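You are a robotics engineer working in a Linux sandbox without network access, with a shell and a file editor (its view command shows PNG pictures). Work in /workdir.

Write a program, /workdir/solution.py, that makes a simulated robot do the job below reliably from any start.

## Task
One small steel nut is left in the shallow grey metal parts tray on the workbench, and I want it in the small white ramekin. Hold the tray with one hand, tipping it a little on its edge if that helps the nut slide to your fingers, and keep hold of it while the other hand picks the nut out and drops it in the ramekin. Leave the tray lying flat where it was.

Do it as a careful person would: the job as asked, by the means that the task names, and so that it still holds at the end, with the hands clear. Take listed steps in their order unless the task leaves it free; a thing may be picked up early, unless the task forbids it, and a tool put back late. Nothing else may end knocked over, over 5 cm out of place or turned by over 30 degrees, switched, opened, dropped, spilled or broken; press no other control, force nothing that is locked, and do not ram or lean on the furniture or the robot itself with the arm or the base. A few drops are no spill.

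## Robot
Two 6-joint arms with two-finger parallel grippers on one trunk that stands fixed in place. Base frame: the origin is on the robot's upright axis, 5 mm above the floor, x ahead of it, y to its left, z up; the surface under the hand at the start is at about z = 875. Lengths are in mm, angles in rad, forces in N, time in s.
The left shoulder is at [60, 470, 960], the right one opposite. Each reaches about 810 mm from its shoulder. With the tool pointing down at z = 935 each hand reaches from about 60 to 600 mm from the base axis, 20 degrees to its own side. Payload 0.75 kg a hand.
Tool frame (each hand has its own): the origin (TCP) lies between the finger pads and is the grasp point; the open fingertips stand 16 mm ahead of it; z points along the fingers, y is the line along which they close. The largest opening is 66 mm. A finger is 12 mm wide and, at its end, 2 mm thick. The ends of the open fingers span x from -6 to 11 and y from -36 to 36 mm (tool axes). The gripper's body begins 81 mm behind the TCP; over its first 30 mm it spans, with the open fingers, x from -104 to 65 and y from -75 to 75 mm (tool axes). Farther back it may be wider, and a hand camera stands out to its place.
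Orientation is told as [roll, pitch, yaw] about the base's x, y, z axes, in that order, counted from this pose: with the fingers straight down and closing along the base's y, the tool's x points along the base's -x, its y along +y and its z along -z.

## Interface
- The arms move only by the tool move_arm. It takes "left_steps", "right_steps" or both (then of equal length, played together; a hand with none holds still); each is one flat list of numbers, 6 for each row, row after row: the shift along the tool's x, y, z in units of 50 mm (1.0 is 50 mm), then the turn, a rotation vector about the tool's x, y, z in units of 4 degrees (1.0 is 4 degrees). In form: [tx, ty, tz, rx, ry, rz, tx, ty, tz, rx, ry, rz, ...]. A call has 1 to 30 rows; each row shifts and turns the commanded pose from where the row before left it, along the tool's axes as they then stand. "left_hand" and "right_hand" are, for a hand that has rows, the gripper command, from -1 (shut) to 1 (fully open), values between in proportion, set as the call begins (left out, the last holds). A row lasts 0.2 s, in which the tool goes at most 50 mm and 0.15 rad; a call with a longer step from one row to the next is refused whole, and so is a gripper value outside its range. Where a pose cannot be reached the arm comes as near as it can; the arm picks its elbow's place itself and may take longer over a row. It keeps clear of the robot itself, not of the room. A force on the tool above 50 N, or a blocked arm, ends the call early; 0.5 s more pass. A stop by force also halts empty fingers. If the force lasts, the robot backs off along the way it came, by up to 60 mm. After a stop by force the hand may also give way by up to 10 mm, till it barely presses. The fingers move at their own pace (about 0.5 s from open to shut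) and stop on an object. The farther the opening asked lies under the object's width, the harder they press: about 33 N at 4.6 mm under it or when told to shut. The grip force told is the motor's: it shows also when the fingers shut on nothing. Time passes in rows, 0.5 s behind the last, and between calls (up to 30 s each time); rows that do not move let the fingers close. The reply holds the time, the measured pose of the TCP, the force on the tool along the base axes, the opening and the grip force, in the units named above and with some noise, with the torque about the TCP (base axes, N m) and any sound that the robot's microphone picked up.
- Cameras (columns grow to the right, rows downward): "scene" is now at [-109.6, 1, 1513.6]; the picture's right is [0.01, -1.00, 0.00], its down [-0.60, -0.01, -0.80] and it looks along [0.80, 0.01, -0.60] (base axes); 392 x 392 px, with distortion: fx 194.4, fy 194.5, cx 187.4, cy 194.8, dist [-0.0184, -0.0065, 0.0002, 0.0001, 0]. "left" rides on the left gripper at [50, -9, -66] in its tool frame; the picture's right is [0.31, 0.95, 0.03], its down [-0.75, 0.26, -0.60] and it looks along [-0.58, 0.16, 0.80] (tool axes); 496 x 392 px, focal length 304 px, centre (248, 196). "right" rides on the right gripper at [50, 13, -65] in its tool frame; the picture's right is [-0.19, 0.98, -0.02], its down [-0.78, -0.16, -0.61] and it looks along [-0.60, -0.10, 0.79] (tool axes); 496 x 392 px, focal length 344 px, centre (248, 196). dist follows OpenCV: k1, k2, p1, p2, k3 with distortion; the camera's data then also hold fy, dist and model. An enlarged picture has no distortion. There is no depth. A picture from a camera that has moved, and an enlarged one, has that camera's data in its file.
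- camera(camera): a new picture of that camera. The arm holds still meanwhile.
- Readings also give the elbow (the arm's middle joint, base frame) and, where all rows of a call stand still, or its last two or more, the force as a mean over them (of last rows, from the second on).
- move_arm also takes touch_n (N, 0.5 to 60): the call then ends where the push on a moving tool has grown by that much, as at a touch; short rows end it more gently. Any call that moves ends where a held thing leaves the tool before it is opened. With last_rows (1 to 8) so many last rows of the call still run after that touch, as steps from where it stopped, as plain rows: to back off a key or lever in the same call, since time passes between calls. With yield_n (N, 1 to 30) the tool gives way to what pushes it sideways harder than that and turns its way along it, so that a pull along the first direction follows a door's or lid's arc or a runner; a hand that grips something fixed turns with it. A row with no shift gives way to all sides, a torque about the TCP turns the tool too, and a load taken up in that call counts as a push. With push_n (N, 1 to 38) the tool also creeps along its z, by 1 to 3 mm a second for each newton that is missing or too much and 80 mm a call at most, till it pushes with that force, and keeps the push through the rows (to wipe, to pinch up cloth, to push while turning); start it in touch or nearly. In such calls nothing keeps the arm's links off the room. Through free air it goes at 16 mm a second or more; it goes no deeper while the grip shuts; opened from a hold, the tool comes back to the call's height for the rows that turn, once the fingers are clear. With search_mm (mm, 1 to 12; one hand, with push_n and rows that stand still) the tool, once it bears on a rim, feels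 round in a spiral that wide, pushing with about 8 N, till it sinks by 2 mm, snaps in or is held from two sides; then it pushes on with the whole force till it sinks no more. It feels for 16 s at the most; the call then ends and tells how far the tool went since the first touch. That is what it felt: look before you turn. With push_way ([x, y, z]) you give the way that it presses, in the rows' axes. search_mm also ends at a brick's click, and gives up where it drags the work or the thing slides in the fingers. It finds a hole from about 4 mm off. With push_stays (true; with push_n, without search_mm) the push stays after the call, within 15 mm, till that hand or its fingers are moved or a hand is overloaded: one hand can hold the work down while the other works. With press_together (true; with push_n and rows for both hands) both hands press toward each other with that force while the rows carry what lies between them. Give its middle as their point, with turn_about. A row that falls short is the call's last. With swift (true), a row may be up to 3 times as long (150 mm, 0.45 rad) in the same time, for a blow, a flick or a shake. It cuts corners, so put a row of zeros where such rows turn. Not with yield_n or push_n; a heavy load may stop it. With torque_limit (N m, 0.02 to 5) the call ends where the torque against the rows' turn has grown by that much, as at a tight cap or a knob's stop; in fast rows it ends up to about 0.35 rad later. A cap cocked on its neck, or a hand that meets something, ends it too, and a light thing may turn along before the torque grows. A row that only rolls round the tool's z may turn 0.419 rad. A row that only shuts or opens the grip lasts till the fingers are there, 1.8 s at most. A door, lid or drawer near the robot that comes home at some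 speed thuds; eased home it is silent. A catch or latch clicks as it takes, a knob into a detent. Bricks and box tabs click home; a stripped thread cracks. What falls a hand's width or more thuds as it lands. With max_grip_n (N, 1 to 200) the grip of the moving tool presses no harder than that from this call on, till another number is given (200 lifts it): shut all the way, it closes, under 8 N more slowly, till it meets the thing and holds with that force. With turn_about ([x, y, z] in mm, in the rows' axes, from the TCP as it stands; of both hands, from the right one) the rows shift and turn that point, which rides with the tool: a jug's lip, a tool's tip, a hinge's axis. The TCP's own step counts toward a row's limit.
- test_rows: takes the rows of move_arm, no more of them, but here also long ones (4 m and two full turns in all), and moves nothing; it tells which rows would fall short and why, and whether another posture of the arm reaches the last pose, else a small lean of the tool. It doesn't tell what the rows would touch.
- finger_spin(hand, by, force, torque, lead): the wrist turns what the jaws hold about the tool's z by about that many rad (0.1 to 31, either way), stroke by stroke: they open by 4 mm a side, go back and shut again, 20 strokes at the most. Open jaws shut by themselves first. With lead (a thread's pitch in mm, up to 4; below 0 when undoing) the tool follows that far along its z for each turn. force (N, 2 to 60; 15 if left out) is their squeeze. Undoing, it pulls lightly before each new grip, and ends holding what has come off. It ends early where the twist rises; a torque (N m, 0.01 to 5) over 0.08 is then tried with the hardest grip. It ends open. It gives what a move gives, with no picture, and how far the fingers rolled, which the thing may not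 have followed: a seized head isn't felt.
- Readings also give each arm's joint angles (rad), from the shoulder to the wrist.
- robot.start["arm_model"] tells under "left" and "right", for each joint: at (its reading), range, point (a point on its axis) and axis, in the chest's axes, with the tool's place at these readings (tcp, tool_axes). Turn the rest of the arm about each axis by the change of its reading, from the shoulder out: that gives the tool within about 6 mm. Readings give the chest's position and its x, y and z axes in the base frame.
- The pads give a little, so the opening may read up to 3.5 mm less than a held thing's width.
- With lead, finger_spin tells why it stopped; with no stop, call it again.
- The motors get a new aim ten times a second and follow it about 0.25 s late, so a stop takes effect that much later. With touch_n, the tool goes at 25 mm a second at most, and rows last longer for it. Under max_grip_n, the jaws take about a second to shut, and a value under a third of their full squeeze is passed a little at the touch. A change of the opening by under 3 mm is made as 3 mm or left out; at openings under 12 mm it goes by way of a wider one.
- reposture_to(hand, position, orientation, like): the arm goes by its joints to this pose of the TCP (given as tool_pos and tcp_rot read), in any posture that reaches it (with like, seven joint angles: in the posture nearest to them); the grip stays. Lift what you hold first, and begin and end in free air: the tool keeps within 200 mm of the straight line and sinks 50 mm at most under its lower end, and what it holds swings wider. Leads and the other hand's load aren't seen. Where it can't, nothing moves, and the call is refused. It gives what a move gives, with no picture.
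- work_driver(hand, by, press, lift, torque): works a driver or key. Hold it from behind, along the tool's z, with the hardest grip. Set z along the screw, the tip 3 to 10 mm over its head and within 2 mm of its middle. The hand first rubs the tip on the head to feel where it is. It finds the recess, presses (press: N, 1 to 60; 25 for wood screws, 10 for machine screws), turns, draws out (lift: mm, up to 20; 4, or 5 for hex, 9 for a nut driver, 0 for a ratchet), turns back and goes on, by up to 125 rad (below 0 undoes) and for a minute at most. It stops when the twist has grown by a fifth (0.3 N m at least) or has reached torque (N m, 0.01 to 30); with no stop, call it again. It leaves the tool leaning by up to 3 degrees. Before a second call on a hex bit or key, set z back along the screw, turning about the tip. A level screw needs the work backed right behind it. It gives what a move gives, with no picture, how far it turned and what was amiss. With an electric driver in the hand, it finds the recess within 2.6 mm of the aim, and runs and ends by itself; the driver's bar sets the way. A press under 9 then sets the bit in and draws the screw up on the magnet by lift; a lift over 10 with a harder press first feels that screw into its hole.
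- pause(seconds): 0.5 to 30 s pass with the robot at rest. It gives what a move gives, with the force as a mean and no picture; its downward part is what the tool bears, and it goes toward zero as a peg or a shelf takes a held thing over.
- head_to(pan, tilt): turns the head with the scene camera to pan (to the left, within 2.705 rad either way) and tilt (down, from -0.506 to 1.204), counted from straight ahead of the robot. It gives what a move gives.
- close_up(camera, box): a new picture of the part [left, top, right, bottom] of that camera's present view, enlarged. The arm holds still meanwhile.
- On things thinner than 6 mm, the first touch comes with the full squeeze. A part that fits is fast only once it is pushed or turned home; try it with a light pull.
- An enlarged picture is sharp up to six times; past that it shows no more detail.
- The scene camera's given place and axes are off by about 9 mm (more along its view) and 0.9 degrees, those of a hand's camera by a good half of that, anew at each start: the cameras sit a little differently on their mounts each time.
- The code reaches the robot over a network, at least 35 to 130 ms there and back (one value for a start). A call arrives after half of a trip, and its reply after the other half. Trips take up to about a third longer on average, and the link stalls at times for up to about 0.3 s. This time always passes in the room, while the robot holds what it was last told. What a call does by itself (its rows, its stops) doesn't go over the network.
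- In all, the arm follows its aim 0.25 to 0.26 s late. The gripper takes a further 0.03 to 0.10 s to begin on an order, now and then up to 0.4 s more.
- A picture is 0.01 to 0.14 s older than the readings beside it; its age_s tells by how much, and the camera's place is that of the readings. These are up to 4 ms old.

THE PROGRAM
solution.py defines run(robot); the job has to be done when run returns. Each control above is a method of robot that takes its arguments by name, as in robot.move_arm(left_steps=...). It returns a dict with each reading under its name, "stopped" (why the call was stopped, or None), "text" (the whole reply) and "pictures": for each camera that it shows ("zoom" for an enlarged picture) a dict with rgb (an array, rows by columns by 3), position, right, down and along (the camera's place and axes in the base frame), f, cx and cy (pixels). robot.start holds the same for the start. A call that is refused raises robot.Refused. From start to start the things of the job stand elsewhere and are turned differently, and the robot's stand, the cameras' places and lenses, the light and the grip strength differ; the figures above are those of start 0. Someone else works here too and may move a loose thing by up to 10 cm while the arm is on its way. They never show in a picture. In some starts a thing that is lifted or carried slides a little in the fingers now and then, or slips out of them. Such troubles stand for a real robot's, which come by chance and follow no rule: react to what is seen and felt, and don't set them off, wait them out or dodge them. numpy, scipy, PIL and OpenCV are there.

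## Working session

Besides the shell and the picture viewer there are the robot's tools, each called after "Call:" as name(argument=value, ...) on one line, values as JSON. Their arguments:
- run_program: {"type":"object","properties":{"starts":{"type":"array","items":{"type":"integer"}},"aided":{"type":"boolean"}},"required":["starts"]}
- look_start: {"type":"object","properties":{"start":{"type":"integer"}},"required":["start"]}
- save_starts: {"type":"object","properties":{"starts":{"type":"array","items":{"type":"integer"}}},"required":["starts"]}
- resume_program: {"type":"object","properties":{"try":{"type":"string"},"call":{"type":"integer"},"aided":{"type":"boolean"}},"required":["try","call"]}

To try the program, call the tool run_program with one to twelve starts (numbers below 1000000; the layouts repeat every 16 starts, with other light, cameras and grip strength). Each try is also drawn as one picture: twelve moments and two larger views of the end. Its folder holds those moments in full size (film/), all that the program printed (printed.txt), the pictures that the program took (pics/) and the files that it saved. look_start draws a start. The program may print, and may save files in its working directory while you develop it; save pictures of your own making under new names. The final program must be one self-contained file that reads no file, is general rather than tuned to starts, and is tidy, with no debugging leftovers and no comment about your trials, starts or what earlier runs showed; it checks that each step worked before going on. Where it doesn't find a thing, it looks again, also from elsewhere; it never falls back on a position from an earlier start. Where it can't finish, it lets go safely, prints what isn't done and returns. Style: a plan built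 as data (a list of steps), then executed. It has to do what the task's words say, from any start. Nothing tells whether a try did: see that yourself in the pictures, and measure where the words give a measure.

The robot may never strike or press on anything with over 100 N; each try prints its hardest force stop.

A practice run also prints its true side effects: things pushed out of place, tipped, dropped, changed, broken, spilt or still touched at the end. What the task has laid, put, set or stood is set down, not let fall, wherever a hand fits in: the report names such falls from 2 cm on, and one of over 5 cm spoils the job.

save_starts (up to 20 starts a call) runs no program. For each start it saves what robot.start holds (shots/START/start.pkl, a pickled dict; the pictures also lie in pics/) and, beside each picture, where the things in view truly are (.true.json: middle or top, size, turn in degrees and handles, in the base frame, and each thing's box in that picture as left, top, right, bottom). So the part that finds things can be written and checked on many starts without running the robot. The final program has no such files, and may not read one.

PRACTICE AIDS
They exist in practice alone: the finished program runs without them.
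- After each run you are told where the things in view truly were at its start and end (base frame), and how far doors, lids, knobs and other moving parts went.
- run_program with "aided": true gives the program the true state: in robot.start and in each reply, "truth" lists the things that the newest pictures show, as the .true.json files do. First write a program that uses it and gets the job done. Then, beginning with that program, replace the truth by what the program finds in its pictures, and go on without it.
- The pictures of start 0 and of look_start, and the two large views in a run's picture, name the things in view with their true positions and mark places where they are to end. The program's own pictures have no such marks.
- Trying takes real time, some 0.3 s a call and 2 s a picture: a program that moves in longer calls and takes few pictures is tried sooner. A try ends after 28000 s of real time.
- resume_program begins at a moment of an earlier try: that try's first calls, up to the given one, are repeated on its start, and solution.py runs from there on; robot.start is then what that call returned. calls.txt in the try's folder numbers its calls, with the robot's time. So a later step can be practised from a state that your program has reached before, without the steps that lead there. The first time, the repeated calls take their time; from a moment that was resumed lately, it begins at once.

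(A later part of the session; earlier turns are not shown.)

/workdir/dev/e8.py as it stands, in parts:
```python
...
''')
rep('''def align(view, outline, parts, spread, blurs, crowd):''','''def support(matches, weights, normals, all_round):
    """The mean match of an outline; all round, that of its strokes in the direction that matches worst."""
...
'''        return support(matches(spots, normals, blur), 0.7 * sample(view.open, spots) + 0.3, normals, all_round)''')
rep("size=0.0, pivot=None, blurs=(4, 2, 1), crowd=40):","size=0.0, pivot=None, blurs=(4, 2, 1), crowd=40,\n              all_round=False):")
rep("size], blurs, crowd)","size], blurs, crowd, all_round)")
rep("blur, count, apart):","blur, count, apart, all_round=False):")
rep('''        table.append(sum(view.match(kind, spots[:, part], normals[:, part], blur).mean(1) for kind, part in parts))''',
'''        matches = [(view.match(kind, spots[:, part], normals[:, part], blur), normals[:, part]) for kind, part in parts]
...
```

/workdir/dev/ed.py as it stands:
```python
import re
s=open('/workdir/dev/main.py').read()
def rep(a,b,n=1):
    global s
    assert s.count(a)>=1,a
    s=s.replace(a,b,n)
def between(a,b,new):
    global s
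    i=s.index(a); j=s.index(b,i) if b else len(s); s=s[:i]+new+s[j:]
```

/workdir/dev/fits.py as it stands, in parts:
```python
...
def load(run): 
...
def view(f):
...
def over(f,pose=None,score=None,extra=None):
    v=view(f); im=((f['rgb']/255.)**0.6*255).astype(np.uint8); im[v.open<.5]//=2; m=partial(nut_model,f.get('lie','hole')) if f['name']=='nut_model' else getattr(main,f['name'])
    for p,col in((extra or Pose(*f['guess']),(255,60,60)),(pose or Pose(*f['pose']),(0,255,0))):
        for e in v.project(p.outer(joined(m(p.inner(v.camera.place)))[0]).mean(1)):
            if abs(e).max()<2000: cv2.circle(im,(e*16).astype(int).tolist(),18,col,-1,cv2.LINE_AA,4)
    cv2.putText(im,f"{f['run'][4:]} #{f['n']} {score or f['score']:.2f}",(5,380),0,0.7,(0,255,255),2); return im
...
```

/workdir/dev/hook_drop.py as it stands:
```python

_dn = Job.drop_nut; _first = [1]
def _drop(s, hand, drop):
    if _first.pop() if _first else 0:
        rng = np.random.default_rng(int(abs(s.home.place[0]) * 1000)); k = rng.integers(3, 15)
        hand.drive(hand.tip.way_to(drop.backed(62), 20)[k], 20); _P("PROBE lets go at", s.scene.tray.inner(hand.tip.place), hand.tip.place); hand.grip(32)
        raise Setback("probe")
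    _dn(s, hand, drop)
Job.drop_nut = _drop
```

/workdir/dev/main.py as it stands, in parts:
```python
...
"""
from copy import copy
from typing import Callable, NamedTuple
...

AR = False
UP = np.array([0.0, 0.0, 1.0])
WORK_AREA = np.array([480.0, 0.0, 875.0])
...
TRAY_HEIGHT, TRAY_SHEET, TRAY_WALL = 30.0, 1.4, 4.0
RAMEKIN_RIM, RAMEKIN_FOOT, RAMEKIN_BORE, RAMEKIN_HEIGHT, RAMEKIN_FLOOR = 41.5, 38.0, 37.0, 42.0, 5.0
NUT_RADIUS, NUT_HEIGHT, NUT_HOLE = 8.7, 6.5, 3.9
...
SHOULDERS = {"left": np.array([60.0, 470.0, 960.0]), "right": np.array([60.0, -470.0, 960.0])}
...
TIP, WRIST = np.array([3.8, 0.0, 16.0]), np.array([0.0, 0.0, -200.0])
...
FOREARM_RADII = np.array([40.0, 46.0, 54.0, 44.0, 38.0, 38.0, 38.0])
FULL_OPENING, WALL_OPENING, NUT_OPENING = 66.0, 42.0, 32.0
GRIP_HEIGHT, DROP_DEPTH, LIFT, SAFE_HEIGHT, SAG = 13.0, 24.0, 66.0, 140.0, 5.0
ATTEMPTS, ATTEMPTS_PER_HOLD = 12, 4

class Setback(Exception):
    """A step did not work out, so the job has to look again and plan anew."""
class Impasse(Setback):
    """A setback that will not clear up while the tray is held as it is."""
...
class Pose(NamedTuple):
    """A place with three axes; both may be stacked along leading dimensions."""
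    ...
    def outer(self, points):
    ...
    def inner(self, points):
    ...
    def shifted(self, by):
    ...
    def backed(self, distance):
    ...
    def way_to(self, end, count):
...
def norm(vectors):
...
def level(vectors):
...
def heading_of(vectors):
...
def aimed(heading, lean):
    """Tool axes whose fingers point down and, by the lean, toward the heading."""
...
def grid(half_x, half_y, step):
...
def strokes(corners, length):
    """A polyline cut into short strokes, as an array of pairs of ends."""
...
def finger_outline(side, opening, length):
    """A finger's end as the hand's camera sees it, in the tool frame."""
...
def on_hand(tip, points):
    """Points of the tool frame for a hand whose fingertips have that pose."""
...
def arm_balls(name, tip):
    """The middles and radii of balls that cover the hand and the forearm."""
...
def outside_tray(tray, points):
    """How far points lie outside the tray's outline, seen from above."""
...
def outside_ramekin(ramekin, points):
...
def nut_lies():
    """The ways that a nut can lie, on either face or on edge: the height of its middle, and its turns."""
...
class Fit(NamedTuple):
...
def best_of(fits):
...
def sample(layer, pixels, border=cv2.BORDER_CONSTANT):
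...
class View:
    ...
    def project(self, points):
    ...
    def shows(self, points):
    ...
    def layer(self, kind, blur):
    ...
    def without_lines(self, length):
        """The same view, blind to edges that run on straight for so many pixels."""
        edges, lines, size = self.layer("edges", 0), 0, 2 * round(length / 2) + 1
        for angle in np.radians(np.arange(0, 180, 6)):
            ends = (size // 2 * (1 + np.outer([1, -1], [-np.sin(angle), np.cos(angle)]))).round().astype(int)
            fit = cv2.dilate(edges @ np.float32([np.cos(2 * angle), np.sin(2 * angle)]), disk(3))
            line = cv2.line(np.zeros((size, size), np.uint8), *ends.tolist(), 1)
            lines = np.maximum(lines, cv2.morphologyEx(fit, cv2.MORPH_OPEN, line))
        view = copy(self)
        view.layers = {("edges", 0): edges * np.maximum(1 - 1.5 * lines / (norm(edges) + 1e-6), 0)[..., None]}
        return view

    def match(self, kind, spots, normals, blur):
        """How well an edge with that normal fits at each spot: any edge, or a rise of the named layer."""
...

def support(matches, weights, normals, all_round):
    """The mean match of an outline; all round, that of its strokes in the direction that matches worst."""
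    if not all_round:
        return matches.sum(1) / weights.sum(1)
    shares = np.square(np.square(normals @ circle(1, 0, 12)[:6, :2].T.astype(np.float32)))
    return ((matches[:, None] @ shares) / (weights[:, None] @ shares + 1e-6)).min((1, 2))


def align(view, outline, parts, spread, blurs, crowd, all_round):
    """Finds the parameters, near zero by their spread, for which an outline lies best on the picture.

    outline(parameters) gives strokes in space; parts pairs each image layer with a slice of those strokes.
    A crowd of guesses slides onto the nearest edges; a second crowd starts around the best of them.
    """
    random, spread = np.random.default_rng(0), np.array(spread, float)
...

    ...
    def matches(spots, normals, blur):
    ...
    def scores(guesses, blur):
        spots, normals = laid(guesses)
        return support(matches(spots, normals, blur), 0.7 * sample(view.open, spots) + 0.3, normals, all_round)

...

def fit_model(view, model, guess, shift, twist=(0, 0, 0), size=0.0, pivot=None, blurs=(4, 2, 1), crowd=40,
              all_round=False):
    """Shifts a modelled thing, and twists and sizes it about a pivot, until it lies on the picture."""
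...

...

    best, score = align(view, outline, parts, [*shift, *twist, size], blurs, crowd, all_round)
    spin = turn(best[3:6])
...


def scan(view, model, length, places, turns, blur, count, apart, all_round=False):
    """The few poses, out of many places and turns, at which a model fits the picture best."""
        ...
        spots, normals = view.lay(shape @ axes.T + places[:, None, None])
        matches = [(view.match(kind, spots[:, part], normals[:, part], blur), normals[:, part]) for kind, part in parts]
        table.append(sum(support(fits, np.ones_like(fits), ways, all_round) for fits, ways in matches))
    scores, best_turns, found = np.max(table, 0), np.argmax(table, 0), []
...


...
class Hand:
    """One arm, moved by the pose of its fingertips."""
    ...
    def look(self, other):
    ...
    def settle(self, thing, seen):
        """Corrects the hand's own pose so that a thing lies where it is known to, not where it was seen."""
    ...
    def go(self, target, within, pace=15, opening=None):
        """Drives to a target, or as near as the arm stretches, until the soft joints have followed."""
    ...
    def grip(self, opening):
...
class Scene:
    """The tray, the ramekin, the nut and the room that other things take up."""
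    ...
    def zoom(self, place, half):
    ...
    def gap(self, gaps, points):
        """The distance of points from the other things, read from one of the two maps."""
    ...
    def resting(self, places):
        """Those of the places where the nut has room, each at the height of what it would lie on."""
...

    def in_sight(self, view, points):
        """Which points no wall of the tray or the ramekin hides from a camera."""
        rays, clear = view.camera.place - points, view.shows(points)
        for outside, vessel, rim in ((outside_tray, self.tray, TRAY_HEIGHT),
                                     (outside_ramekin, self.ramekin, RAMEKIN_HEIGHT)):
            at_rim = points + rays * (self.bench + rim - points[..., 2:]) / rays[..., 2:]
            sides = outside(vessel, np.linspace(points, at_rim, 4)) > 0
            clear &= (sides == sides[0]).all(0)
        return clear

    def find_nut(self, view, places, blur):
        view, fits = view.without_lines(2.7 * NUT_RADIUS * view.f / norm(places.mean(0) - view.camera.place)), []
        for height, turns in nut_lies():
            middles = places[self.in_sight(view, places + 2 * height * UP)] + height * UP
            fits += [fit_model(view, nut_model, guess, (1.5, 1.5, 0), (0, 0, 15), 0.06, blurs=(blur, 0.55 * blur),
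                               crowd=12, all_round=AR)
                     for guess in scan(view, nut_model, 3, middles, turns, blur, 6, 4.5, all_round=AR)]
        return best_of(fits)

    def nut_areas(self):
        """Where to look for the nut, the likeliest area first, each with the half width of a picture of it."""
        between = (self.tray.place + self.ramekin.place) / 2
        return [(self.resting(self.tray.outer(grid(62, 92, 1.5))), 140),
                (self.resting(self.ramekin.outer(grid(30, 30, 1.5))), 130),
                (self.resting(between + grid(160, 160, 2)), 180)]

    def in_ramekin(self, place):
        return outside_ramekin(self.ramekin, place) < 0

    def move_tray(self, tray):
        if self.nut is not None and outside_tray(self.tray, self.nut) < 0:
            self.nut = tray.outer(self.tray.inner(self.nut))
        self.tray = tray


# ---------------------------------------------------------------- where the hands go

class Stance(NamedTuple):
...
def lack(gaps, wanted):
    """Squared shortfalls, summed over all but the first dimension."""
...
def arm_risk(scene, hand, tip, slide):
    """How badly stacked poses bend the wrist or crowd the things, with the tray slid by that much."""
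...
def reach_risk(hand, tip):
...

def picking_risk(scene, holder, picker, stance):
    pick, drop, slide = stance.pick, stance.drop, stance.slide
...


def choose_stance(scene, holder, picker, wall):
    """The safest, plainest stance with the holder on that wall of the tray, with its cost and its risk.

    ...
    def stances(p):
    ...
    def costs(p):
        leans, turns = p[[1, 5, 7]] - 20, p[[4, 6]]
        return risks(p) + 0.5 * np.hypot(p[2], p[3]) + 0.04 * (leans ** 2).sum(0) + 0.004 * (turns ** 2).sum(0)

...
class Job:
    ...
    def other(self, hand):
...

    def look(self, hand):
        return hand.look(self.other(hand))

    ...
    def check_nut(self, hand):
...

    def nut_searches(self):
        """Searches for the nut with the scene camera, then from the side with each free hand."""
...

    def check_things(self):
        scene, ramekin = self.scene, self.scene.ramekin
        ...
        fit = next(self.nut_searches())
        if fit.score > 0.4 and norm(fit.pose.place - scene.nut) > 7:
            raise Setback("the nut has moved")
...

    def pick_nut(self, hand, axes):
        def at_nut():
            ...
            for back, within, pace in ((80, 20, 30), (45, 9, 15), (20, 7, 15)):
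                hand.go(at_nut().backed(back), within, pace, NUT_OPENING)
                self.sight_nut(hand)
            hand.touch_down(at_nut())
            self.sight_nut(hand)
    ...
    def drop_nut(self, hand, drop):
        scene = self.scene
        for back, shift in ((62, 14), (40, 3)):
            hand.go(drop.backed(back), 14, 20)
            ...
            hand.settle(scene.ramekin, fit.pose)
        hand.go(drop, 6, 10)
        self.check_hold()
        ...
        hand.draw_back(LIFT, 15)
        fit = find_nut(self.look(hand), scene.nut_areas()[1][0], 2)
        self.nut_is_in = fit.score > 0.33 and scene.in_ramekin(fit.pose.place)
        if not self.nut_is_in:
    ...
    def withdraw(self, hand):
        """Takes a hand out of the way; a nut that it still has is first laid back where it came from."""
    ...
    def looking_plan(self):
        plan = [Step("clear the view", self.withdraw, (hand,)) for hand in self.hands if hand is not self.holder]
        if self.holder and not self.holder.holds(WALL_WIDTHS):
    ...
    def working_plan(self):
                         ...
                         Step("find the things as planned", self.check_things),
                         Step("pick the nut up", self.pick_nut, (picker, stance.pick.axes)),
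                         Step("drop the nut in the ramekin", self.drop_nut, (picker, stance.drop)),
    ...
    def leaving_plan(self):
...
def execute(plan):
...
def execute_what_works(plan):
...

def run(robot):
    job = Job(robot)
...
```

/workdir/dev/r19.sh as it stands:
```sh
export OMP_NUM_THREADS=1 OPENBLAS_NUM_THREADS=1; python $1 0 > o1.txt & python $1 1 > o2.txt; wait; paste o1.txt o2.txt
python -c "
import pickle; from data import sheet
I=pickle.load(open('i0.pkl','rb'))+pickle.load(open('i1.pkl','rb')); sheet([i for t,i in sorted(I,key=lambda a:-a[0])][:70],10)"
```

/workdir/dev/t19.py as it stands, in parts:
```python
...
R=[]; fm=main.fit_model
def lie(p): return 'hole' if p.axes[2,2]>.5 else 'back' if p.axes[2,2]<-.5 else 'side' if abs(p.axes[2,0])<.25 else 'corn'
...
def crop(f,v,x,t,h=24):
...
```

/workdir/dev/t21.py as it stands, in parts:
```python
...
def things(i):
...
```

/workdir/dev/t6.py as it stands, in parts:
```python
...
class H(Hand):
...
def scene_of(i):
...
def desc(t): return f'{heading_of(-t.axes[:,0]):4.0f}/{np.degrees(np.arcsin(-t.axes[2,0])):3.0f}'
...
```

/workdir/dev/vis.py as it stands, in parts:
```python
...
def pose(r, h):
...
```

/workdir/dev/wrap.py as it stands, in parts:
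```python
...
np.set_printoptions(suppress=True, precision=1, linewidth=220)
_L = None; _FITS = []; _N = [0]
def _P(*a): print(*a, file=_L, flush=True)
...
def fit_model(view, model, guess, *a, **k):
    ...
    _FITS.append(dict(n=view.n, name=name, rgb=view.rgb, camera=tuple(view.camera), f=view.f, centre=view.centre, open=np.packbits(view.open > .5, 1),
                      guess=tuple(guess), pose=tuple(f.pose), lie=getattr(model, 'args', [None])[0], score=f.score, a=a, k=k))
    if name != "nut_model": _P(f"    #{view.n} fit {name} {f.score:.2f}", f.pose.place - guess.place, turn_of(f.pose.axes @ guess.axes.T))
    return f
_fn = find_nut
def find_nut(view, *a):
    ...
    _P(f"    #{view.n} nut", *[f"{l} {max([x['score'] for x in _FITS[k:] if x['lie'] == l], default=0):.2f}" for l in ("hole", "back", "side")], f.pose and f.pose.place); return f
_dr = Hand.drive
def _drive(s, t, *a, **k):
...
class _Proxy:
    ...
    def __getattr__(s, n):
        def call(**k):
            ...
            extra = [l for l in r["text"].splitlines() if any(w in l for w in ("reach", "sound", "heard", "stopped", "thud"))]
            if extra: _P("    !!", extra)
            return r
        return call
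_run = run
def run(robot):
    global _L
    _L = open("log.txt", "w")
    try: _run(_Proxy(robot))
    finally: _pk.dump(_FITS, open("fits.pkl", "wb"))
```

View /workdir/m.png

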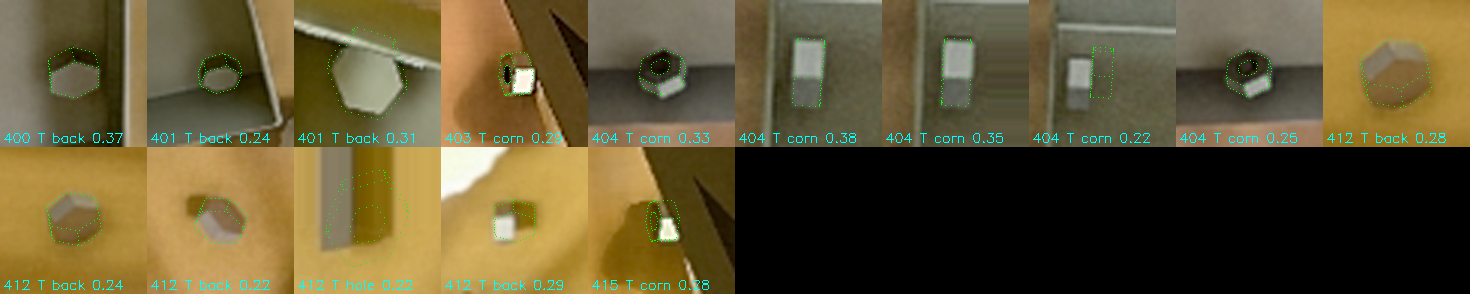

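```bash
cd /workdir/dev; cat > e10.py <<'E'
exec(open('ed.py').read())
rep("AR = False\n","")
between("def support(","def align(","")
rep("blurs, crowd, all_round):","blurs, crowd):")
rep('''        return support(matches(spots, normals, blur), 0.7 * sample(view.open, spots) + 0.3, normals, all_round)''',
'''        return matches(spots, normals, blur).sum(1) / (0.7 * sample(view.open, spots) + 0.3).sum(1)''')
rep("crowd=40,\n              all_round=False):","crowd=40):")
rep("size], blurs, crowd, all_round)","size], blurs, crowd)")
rep("apart, all_round=False):","apart):")
rep('''        matches = [(view.match(kind, spots[:, part], normals[:, part], blur), normals[:, part]) for kind, part in parts]
        table.append(sum(support(fits, np.ones_like(fits), ways, all_round) for fits, ways in matches))''','''        table.append(sum(view.match(kind, spots[:, part], normals[:, part], blur).mean(1) for kind, part in parts))''')
rep(", all_round=AR","",2)
rep("2.7 * NUT_RADIUS","LF * NUT_RADIUS"); rep("1 - 1.5 * lines","1 - LG * lines"); rep("UP = np","import os; LF, LG = map(float, os.environ.get('LL', '2.7 1.5').split())\nUP = np")
open('main.py','w').write(s)
E
python e10.py; k=0; for L in "3.3 1.5" "3.3 1.1" "4 1.3"; do k=$((k+1)); LL="$L" bash r19.sh t19.py | sed 's/ t-\?[0-9]* r-\?[0-9]* [0-9]*s//g; s/| false//g; s/ \(side\|corn\|back\|hole\)//g' > a$k.txt; done; paste a1.txt a2.txt a3.txt
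```

```text
400 S 0.08  0.14	404 H 0.34  0.15	400 S 0.09  0.14	404 H 0.35  0.17	400 S 0.09  0.15	404 H 0.37  0.21
400 S 0.08  0.18	404 H -  0.14	400 S 0.08  0.19	404 H -  0.14	400 S 0.07  0.20	404 H -  0.16
400 S 0.09  0.16	404 S 0.39  0.12	400 S 0.09  0.17	404 S 0.40  0.13	400 S 0.09  0.16	404 S 0.41  0.13
400 H 0.39  0.15	404 S 0.36  0.14	400 H 0.41  0.15	404 S 0.38  0.15	400 H 0.40  0.16	404 S 0.38  0.16
400 H 0.17  0.15	404 S 0.23  0.10	400 H 0.18  0.17	404 S 0.27  0.10	400 H 0.18  0.18	404 S 0.31  0.10
400 H 0.19  0.19	404 H 0.27  0.17	400 H 0.20  0.21	404 H 0.29  0.20	400 H 0.20  0.23	404 H 0.30  0.24
400 H 0.12  0.18	404 H -  0.19	400 H 0.13  0.19	404 H -  0.20	400 H 0.13  0.19	404 H -  0.21
401 S 0.11  0.13	412 S -  0.12	401 S 0.12  0.14	412 S -  0.14	401 S 0.12  0.15	412 S -  0.13
401 S 0.11  0.15	412 S 0.30  0.11	401 S 0.12  0.16	412 S 0.31  0.12	401 S 0.12  0.16	412 S 0.32  0.12
401 S 0.09  0.14	412 S 0.27  0.12	401 S 0.09  0.15	412 S 0.28  0.13	401 S 0.09  0.16	412 S 0.29  0.14
401 H 0.28  0.18	412 H 0.20  0.22	401 H 0.31  0.18	412 H 0.21  0.24	401 H 0.30  0.19	412 H 0.21  0.24
401 H 0.18  0.19	412 H 0.25  0.15	401 H 0.19  0.20	412 H 0.26  0.15	401 H 0.19  0.21	412 H 0.26  0.16
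401 H 0.33  0.11	412 H 0.22  0.19	401 H 0.34  0.13	412 H 0.22  0.20	401 H 0.34  0.12	412 H 0.22  0.21
401 H 0.12  0.14	412 H 0.29  0.15	401 H 0.13  0.16	412 H 0.30  0.15	401 H 0.12  0.19	412 H 0.31  0.15
403 S 0.08  0.12	415 S 0.09  0.14	403 S 0.08  0.13	415 S 0.10  0.14	403 S 0.08  0.12	415 S 0.10  0.15
403 S 0.09  0.13	415 S 0.08  0.12	403 S 0.11  0.14	415 S 0.09  0.12	403 S 0.11  0.14	415 S 0.10  0.13
403 S 0.07  0.11	415 S -  0.13	403 S 0.09  0.12	415 S 0.09  0.15	403 S 0.09  0.12	415 S 0.09  0.16
403 H 0.32  0.15	415 H 0.29  0.13	403 H 0.33  0.22	415 H 0.30  0.14	403 H 0.33  0.22	415 H 0.32  0.14
403 H 0.22  0.17	415 H 0.17  0.17	403 H 0.25  0.20	415 H 0.22  0.21	403 H 0.26  0.24	415 H 0.25  0.22
403 H 0.15  0.22	415 H 0.20  0.13	403 H 0.16  0.24	415 H 0.21  0.15	403 H 0.16  0.23	415 H 0.22  0.15
403 H 0.12  0.19	415 H 0.12  0.14	403 H 0.12  0.22	415 H 0.12  0.16	403 H 0.12  0.23	415 H 0.12  0.19
```

```bash
cd /workdir/dev; sed -i "/^import os; LF/d; s/LF \* NUT_RADIUS/2.9 * NUT_RADIUS/; s/1 - LG \* lines/1 - 1.5 * lines/" main.py; cat > t23.py <<'E'
from t19 import *
import glob,os
I=[]
for run in sorted(os.path.basename(r) for r in glob.glob('../runs/01[01]_*'))[int(sys.argv[1])::2]:
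    F=load(run); out=[]; t0=time.time()
    for n in sorted({f['n'] for f in F if f['name']=='nut_model'})[:8]:
        f=max([f for f in F if f['n']==n and f['name']=='nut_model'],key=lambda f:f['score']); p=f['pose'][0]; v=view(f)
        S=Scene(None,[]); last=lambda m:Pose(*[g for g in F if g['name']==m and g['camera'][0][2]>1400 and g['n']<=n][-1]['pose'])
        S.tray,S.ramekin=last('tray_model'),last('ramekin_model'); S.bench=S.tray.place[2]; R.clear()
        kind='S' if f['camera'][0][2]>1400 else 'R' if S.in_ramekin(p) else 'H'
        if kind=='S': x=S.find_nut(v,S.nut_areas()[0][0],1)
        elif kind=='R': x=S.find_nut(v,S.nut_areas()[1][0],2)
        else: x=S.find_nut(v,S.resting(p+grid(22,22,1.0)),2)
        fa=max([y.score for l,y in R if norm(level(y.pose.place-p))>20],default=0)
        d=norm(level(x.pose.place-p)) if x.pose else 99
        out.append(f"{kind} {f['score']*100:.0f}>{x.score*100:.0f}/{fa*100:.0f}"+(f" {lie(x.pose)} d{d:.0f}" if x.pose and (d>1 or lie(x.pose)!='hole') else ''))
        if x.pose and (d>1 or x.score<.33): I.append((1,crop(f,v,x,f"{run[9:]} {kind} {x.score:.2f}",24 if kind=='S' else 50)))
    print(run[9:],' | '.join(out),f"{time.time()-t0:.0f}s",flush=True)
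pickle.dump(I,open(f'i{sys.argv[1]}.pkl','wb'))
E
bash r19.sh t23.py >/dev/null; cat o1.txt o2.txt
```

```text
106 S 57>54/11 | H 56>53/0 | H 59>58/0 | H 63>62/0 | H 65>64/0 | R 50>48/14 9s
202 S 60>56/10 | H 47>44/0 | H 59>61/0 | H 58>57/0 | H 58>57/0 | R 41>40/16 9s
205 S 61>60/9 | H 59>58/0 | H 64>63/0 | H 65>64/0 | H 66>66/0 | H 58>57/0 | H 64>63/0 | H 67>66/0 11s
209 S 64>63/7 | H 59>57/0 | H 3>6/5 corn d20 | S 11>17/9 back d9 | S 13>8/8 hole d164 | S 16>13/13 back d271 | H 43>36/8 | H 29>17/5 15s
211 S 57>54/9 | H 56>55/0 | H 61>60/0 | H 61>60/0 | H 65>64/0 | R 44>43/13 9s
215 S 50>47/9 | H 49>49/0 | H 54>53/0 | H 61>60/0 | H 64>64/0 | R 46>45/17 9s
209 S 61>61/8 | H 54>53/0 | H 59>57/0 | H 60>60/0 | H 64>64/0 | R 57>56/14 9s
302 S 65>65/6 | H 57>55/0 | H 59>58/0 | H 3>3/2 corn d3 | S 63>62/7 | H 42>41/0 | H 46>47/0 | H 49>50/6 12s
304 S 59>58/8 | H 55>55/0 | H 60>60/0 | H 64>64/0 | H 67>68/0 | R 53>52/16 9s
306 S 63>62/7 | H 56>55/0 | H 59>58/0 | H 61>59/0 | H 65>65/12 | R 47>48/15 9s
308 S 56>54/7 | H 47>46/0 | H 50>50/0 | H 59>58/0 | H 64>65/0 | R 52>51/19 9s
310 S 65>62/8 | H 51>50/0 | H 55>54/0 | H 54>53/0 | H 61>60/0 | R 47>47/14 9s
201 S 64>62/8 | H 51>49/0 | H 50>49/0 | H 56>55/0 | H 63>63/0 | R 48>46/12 9s
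203 S 63>59/9 | H 54>53/0 | H 56>55/0 | H 63>62/0 | H 65>67/0 | R 38>37/23 9s
206 S 62>62/7 | H 58>56/0 | H 63>62/0 | H 64>64/0 | H 70>70/0 | R 53>53/15 9s
210 S 61>58/9 | H 53>52/0 | H 57>57/0 | H 60>58/0 | H 67>66/0 | R 53>51/14 9s
214 S 66>64/7 | H 50>50/0 | H 59>58/2 | H 50>49/0 | H 63>64/0 | H 57>55/0 | H 59>59/3 | H 54>53/0 12s
4 S 57>52/10 | H 13>47/13 hole d12 | S 45>43/10 | H 53>52/0 | H 51>51/5 | H 58>58/0 | H 63>63/8 | R 50>49/16 13s
301 S 62>62/8 | H 59>57/0 | H 60>59/0 | H 63>63/0 | H 65>64/7 | R 53>52/15 9s
303 S 53>51/11 | H 59>58/0 | H 63>61/0 | H 62>61/0 | H 66>65/0 | S 16>13/11 side d13 | S 53>13/13 side d70 14s
305 S 60>59/8 | H 50>49/0 | H 54>54/0 | H 61>59/0 | H 62>60/0 | R 55>55/13 9s
307 S 59>57/10 | H 57>55/0 | H 56>54/0 | H 60>59/0 | H 62>62/0 | R 45>44/13 9s
309 S 64>62/9 | H 52>51/0 | H 59>58/0 | H 64>64/0 | H 67>67/0 | R 50>48/17 9s
```

View /workdir/m.png

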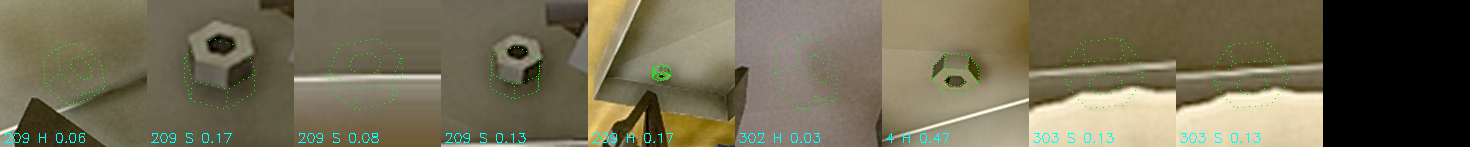

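```bash
cd /workdir/dev; cat > e11.py <<'E'
exec(open('ed.py').read())
rep("ATTEMPTS, ATTEMPTS_PER_HOLD = 12, 4","LIKELY_NUT, SURE_NUT = 0.21, 0.28\nHOLDS, ATTEMPTS_PER_HOLD = 4, 4")
rep("FULL_OPENING, WALL_OPENING, NUT_OPENING = 66.0, 42.0, 32.0","FULL_OPENING, WALL_OPENING, NUT_OPENING, TIGHT_OPENING = 66.0, 42.0, 32.0, 25.0")
between("    def in_sight(self","    def in_ramekin(",'''    def in_sight(self, view, points):
        """Which points nothing hides from a camera."""
        rays = view.camera.place - points
        clear = view.shows(points) & (self.gap(self.air_gaps, np.linspace(points, points + 0.6 * rays, 7)) > 0).all(0)
        for outside, vessel, rim in ((outside_tray, self.tray, TRAY_HEIGHT),
                                     (outside_ramekin, self.ramekin, RAMEKIN_HEIGHT)):
            at_rim = points + rays * (self.bench + rim - points[..., 2:]) / rays[..., 2:]
            sides = outside(vessel, np.linspace(points, at_rim, 4)) > 0
            clear &= (sides == sides[0]).all(0)
        return clear

    def find_nut(self, view, places, blur):
        """The best fit of a nut on any of the places; only those with many short edges are tried."""
        span = 2.9 * NUT_RADIUS * view.f / norm(places.mean(0) - view.camera.place)
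        view, fits = view.without_lines(span), []
        detail = cv2.GaussianBlur(norm(view.layer("edges", 0)) ** 2, (0, 0), span / 4)
        for height, turns in nut_lies():
            middles = places[self.in_sight(view, places + 2 * height * UP)] + height * UP
            middles = middles[np.argsort(-sample(detail, view.project(middles)))[:3000]]
            for guess in scan(view, nut_model, 3, middles, turns, blur, 6, 4.5):
                fit = fit_model(view, nut_model, guess, (1.5, 1.5, 0), (0, 0, 15), 0.06, None, (blur, 0.55 * blur), 16)
                fits.append(Fit(fit.score, fit.pose.shifted(-height * UP)))
        return best_of(fits)

    def nut_areas(self):
        """Where to look for the nut, the likeliest area first, each with the half width of a picture of it."""
        between = (self.tray.place + 2 * self.ramekin.place) / 3
        return [(self.resting(self.tray.outer(grid(62, 92, 1.5))), 140),
                (self.resting(self.ramekin.outer(grid(30, 30, 1.5))), 130),
                (self.resting(between + grid(180, 180, 2)), 190)]

    def opening_for_nut(self):
        room = min(abs(outside_tray(self.tray, self.nut)), outside_ramekin(self.ramekin, self.nut))
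        return float(np.clip(room - TRAY_WALL, TIGHT_OPENING, NUT_OPENING))

''')
between("def picking_risk(","def choose_stance(",'''def crowding_risk(hand, tip, other, other_tip):
    (middles, radii), others = arm_balls(hand.name, tip), arm_balls(other.name, other_tip)[0]
    apart = norm(middles[:, :16, None] - others[..., None, :16, :]) - radii[:16, None] - radii[:16]
    return 0.5 * lack(apart.min((1, 2)), 30)


def finger_risk(scene, picker, pick, slide):
    """How badly a wall is in the way of the fingers at the nut, or of the camera's sight of it."""
    sight_line = TIP + [[2, 0, -3], 0.35 * (picker.lens.place - 80 * UP)]
    lines = [sight_line] + [finger_outline(side, scene.opening_for_nut(), 36) for side in (-1, 1)]
    points = on_hand(pick, np.concatenate([strokes(line, 5)[:, 0] for line in lines]))
    risk, height = 0, points[..., 2] - scene.bench
    for outside, rim in ((outside_tray(scene.tray, points - slide[:, None]), TRAY_HEIGHT),
                         (outside_ramekin(scene.ramekin, points), RAMEKIN_HEIGHT)):
        side = np.sign(np.where(height < 12, outside, 0).sum(1, keepdims=True))
        risk += 5 * lack(np.maximum(side * (outside + TRAY_WALL / 2) - TRAY_WALL / 2, height - rim).min(1), 3)
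    return risk


def picking_risk(scene, holder, picker, stance):
    pick, drop, slide = stance.pick, stance.drop, stance.slide
    lifted, poised = pick.backed(LIFT), drop.backed(LIFT)
    risk = finger_risk(scene, picker, pick, slide) + sum(reach_risk(picker, tip) for tip in (pick, lifted, poised, drop))
    viewpoint = picker.viewpoint(scene.tray.place + slide, heading_of(-pick.axes[..., 0]))
    for tip in [viewpoint, pick.backed(100), pick, *lifted.way_to(poised, 5), drop]:
        risk += arm_risk(scene, picker, tip, slide) + crowding_risk(picker, tip, holder, stance.grip.shifted(slide))
    if outside_tray(scene.tray, scene.nut) > 0:
        gaps = outside_tray(scene.tray, scene.nut - np.linspace(0, slide, 6, axis=1))
        risk += 2 * lack(gaps.min(1), np.minimum(gaps[:, 0], 20))
    return risk


def search_headings(scene, hand, other, place):
    """Up to three headings, as far apart as is safe, from which a hand can look at a place."""
    headings = heading_of(place - SHOULDERS[hand.name]) + np.arange(-100, 101, 10)
    tips = hand.viewpoint(place, headings)
    risk = (arm_risk(scene, hand, tips, np.zeros((1, 3))) + crowding_risk(hand, tips, other, other.tip)
            + 0.02 * reach_risk(hand, tips))
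    safe = headings[risk < 60]
    return np.unique(safe[[0, len(safe) // 2, -1]]) if len(safe) else safe


''')
rep("leans, turns = p[[1, 5, 7]] - 20, p[[4, 6]]","leans, turns = p[[1, 5, 7]] - 20, np.r_[p[[4, 6]], [heading_of(-stances(p).grip.axes[..., 0])]]")
between("    def nut_searches(self)","    def check_things(",'''    def sight_ramekin(self, hand, doubt):
        """Looks at the ramekin with a hand, which thereby learns its own place."""
        ramekin = self.scene.ramekin
        fit = fit_model(self.look(hand), ramekin_model, ramekin, (doubt, doubt, 2), blurs=(8, 4, 2, 1))
        if fit.score < 0.26 or norm(fit.pose.place - ramekin.place) > 36:
            raise Setback("the ramekin is not where it was seen")
        hand.settle(ramekin, fit.pose)

    def face_ramekin(self, hand, heading):
        hand.go(hand.viewpoint(self.scene.ramekin.outer([0, 0, RAMEKIN_HEIGHT / 2]), heading), 20, 40, FULL_OPENING)
        self.sight_ramekin(hand, 14)

    def nut_searches(self):
        """Searches for the nut with the scene camera, then from several sides with each free hand."""
        scene, areas = self.scene, self.scene.nut_areas()
        for places, half in areas:
            yield scene.find_nut(scene.zoom(places.mean(0), half), places, 1)
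        for hand in self.free_hands():
            for face, thing in ((self.face_tray, scene.tray), (self.face_ramekin, scene.ramekin)):
                for heading in search_headings(scene, hand, self.other(hand), thing.place):
                    with suppress(Setback):
                        face(hand, heading)
                        view = self.look(hand)
                        yield best_of(scene.find_nut(view, places, 1) for places, _ in areas)
            self.withdraw(hand)

    def locate_nut(self):
        if self.nut_is_in:
            return
        best = best_of([])
        for fit in self.nut_searches():
            best = best_of([best, fit])
            if best.score > SURE_NUT:
                break
        for hand in self.free_hands():
            self.withdraw(hand)
        if best.score < LIKELY_NUT:
            raise Impasse("the nut is not to be seen")
        self.scene.nut, self.nut_is_in = best.pose.place, self.scene.in_ramekin(best.pose.place)

    def sight_nut(self, hand, again):
        """Measures the nut's place from near by; once that is done, a wall may come between."""
        scene, view = self.scene, self.look(hand)
        if again and not scene.in_sight(view, scene.nut + 2 * UP):
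            return
        fit = scene.find_nut(view, scene.resting(scene.nut + grid(22, 22, 1.0)), 2)
        if fit.score < LIKELY_NUT:
            raise Setback("the nut is not where it was seen")
        scene.nut = fit.pose.place

''')
rep("    def look(self, hand):\n        return","    def free_hands(self):\n        return [hand for hand in self.hands if hand is not self.holder]\n\n    def look(self, hand):\n        return")
rep("(hand,)) for hand in self.hands if hand is not self.holder]","(hand,)) for hand in self.free_hands()]",2)
rep("from copy","from contextlib import suppress\nfrom copy")
rep("if fit.score > 0.4 and norm","if fit.score > SURE_NUT and norm")
rep("def pick_nut(self, hand, axes):","def pick_nut(self, hand, axes, opening):")
rep('''within, pace, NUT_OPENING)
                self.sight_nut(hand)''','''within, pace, opening)
                self.sight_nut(hand, again=back < 80)''')
rep("            self.sight_nut(hand)\n","            self.sight_nut(hand, again=True)\n")
between("        for back, shift in ((62","        hand.go(drop, 6",'''        for back, doubt in ((62, 14), (40, 3)):
            hand.go(drop.backed(back), 14, 20)
            self.check_nut(hand)
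            self.sight_ramekin(hand, doubt)
''')
rep('''find_nut(self.look(hand), scene.nut_areas()[1][0], 2)
        self.nut_is_in = fit.score > 0.33''','''scene.find_nut(self.look(hand), scene.nut_areas()[1][0], 2)
        self.nut_is_in = fit.score > SURE_NUT''')
rep("(picker, stance.pick.axes))","(picker, stance.pick.axes, self.scene.opening_for_nut()))")
between("def run(robot)","",'''def finishes_in_one_hold(job):
    """Looks, plans and works, anew after each setback; if that fails, puts the tray back and lets go."""
    for _ in range(ATTEMPTS_PER_HOLD):
        try:
            execute(job.looking_plan())
            execute(job.working_plan())
            return True
        except Setback as setback:
            print(f"Setback: {setback}.")
            if isinstance(setback, Impasse):
                break
    execute_what_works(job.leaving_plan())
    return False


def run(robot):
    job = Job(robot)
    if any(finishes_in_one_hold(job) for _ in range(HOLDS)):
        print("Done: the nut is in the ramekin and the tray lies where it was.")
    else:
        print("Not done:", "the tray may not lie where it was." if job.nut_is_in else "the nut is not in the ramekin.")
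''')
open('main.py','w').write(s)
w=open('wrap.py').read()
i=w.index("_fn = find_nut"); j=w.index("_dr = Hand.drive")
w=w[:i]+'''_fn = Scene.find_nut
def _lie(A): return 'hole' if A[2,2]>.5 else 'back' if A[2,2]<-.5 else 'side' if abs(A[2,0])<.25 else 'corn'
def _find(S, view, *a):
    k = len(_FITS); f = _fn(S, view, *a)
    _P(f"    #{view.n} nut", *[f"{l} {max([x['score'] for x in _FITS[k:] if _lie(x['pose'][1]) == l], default=0):.2f}" for l in ("hole", "back", "side", "corn")], f.pose and S.tray.inner(f.pose.place), f.pose and round(outside_ramekin(S.ramekin, f.pose.place))); return f
Scene.find_nut = _find
_sh = search_headings
def search_headings(*a):
    h = _sh(*a); _P("  HEADINGS", a[1].name, h); return h
_cs = choose_stance
def choose_stance(*a):
    o = _cs(*a)
    if o[0] < 900: _P("  option", a[1].name, a[3], round(o[0]), round(o[1]))
    return o
'''+w[j:]
w=w.replace(" lie=getattr(model, 'args', [None])[0],","")
open('wrap.py','w').write(w)
E
python e11.py; sed -i "s/m=partial(nut_model,f.get('lie','hole')) if f\['name'\]=='nut_model' else getattr/m=getattr/" fits.py; cat > t24.py <<'E'
from t21 import *
class HH(H):
    tip=None
for i in list(W)[int(sys.argv[1])::2]:
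    S=scene_of(i); t=time.time()
    o=[(*choose_stance(S,H(a),H(b),w),a,b,w) for a,b in(('right','left'),('left','right')) for w in range(4)]
    c,r,s,a,b,w=min(o,key=lambda a:a[0]); t=time.time()-t
    G=sorted((*gap(t,n,tip),t['name'],k) for t in things(i) for k,n,tip in(('grip',a,s.grip),('slid',a,s.grip.shifted(s.slide)),('pick',b,s.pick),('drop',b,s.drop)))
    R,L=HH('right'),HH('left'); L.tip=Pose(np.array([238,216,1340.]),aimed(-55,55)); h3=search_headings(S,R,L,S.tray.place); h4=search_headings(S,R,L,S.ramekin.place)
    R.tip=s.grip.shifted(s.slide); S.move_tray(S.tray.shifted(s.slide))
    print(f"{i:2}",a[0],w,round(r),s.slide[:2],desc(s.pick),desc(s.drop),' | '.join(f"{g:.0f} b{j} {n[-8:]} {k}" for g,j,n,k in G[:1]),search_headings(S,L,R,S.tray.place),search_headings(S,L,R,S.ramekin.place),h3,h4,f"{t:.0f}s",flush=True)
E
export OMP_NUM_THREADS=1 OPENBLAS_NUM_THREADS=1; python t24.py 0 > o1.txt & python t24.py 1 > o2.txt; wait; sort -n o1.txt o2.txt
```

```text
 1 r 3 0 [-0.  0.]  -62/ 23  -39/ 17 66 b3  beeswax slid [-93. -53. -13.] [-138.  -28.   62.] [16. 46. 76.] [] 9s
 2 r 3 0 [ 1. -0.]  -63/ 24  -47/ 18 54 b3  beeswax grip [-102.  -62.  -22.] [-145.  -45.   55.] [18. 48. 78.] [46. 66. 86.] 9s
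 3 r 3 0 [-26.  37.]  -46/ 32  -49/ 20 59 b21 beer can pick [-80. -50. -20.] [-141.  -41.   49.] [-32.  38. 108.] [ -0.  60. 120.] 10s
 4 r 3 1 [-151.   62.]  -62/ 33  -37/ 21 30 b8 beer can drop [-85. -55. -25.] [-92. -32.  18.] [-31.  29.  89.] [19. 49. 79.] 9s
 5 r 3 0 [ 1. -1.]  -61/ 23  -38/ 20 35 b20 ber boot slid [-109.  -59.  -19.] [-138.  -38.   62.] [-11.  49. 109.] [] 9s
 6 r 3 2 [-0. -0.]  -56/ 25  -55/ 19 40 b3  beeswax slid [-93. -53. -13.] [-153.  -53.   47.] [17. 47. 77.] [ 17.  67. 117.] 10s
 7 r 3 0 [-12.  17.]  -54/ 32  -64/ 21 27 b1  beeswax grip [-71. -41. -21.] [-127.  -47.   33.] [-30.  40. 110.] [-11.  59. 129.] 11s
 8 r 3 0 [ 1. -0.]  -47/ 28  -53/ 21 48 b20 ber boot slid [-86. -46. -16.] [-157.  -57.   43.] [-7. 43. 93.] [ -7.  63. 133.] 11s
 9 r 3 0 [-50.  44.]  -51/ 32  -42/ 18 47 b1  beeswax slid [-78. -48. -18.] [-127.  -17.   53.] [-14.  36.  86.] [18. 58. 98.] 10s
10 r 3 1 [-19.  16.]  -50/ 32  -10/ 25 14 b8 beer can drop [-66. -36. -16.] [-148.   -8.   52.] [-10.  40.  90.] [ 25.  65. 105.] 10s
11 r 3 0 [-23.  25.]  -43/ 31  -54/ 20 35 b1  beeswax slid [-78. -48. -18.] [-158.  -58.   42.] [-21.  39.  99.] [ -7.  63. 133.] 9s
12 r 3 4 [-18.  16.]  -48/ 32  -33/  4 2 b3 beer can drop [-74. -44. -14.] [-136.  -36.   64.] [ 1. 41. 81.] [] 10s
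13 r 3 0 [-0. -0.]  -57/ 23  -53/ 19 45 b3  beeswax grip [-92. -52. -12.] [-153.  -53.   47.] [15. 45. 75.] [ 18.  68. 118.] 11s
14 r 3 0 [-0. -0.]  -53/ 27  -52/ 21 45 b3  beeswax slid [-86. -46. -16.] [-152.  -52.   48.] [-6. 44. 94.] [  3.  63. 123.] 12s
15 r 3 7 [-45.  78.]  -36/ 32  -61/ 20 41 b8 beer can drop [-57. -37. -17.] [-132.  -42.   38.] [-26.  34.  94.] [ -4.  56. 116.] 10s
```

```bash
cd /workdir/dev; sed -i 's/np.arange(-100, 101, 10)/np.arange(-70, 71, 10)/' main.py; python - <<'E'
w=open('wrap.py').read()
w=w.replace('''            if extra: _P("    !!", extra)
''','''            if extra: _P("    !!", extra)
            T = r.get("truth") or []
            for t in (T["things"] if isinstance(T, dict) else T):
                if "centre" in t and t["name"] != "screwdriver":
                    o = _T.get(t["name"]); c = np.array(t["centre"])
                    if o is None: _T[t["name"]] = c
                    elif norm(o - c) > 1.5: _T[t["name"]] = c; _P("    TRUE", t["name"], c, t.get("yaw"), t.get("tilt"), "rel", c - _T.get("bolt tray", 0))
''').replace("_L = None;","_T = {}; _L = None;")
open('wrap.py','w').write(w)
E
cd ..; cat dev/main.py dev/wrap.py dev/hook_drop.py > solution.py
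```

```text
(no output)
```

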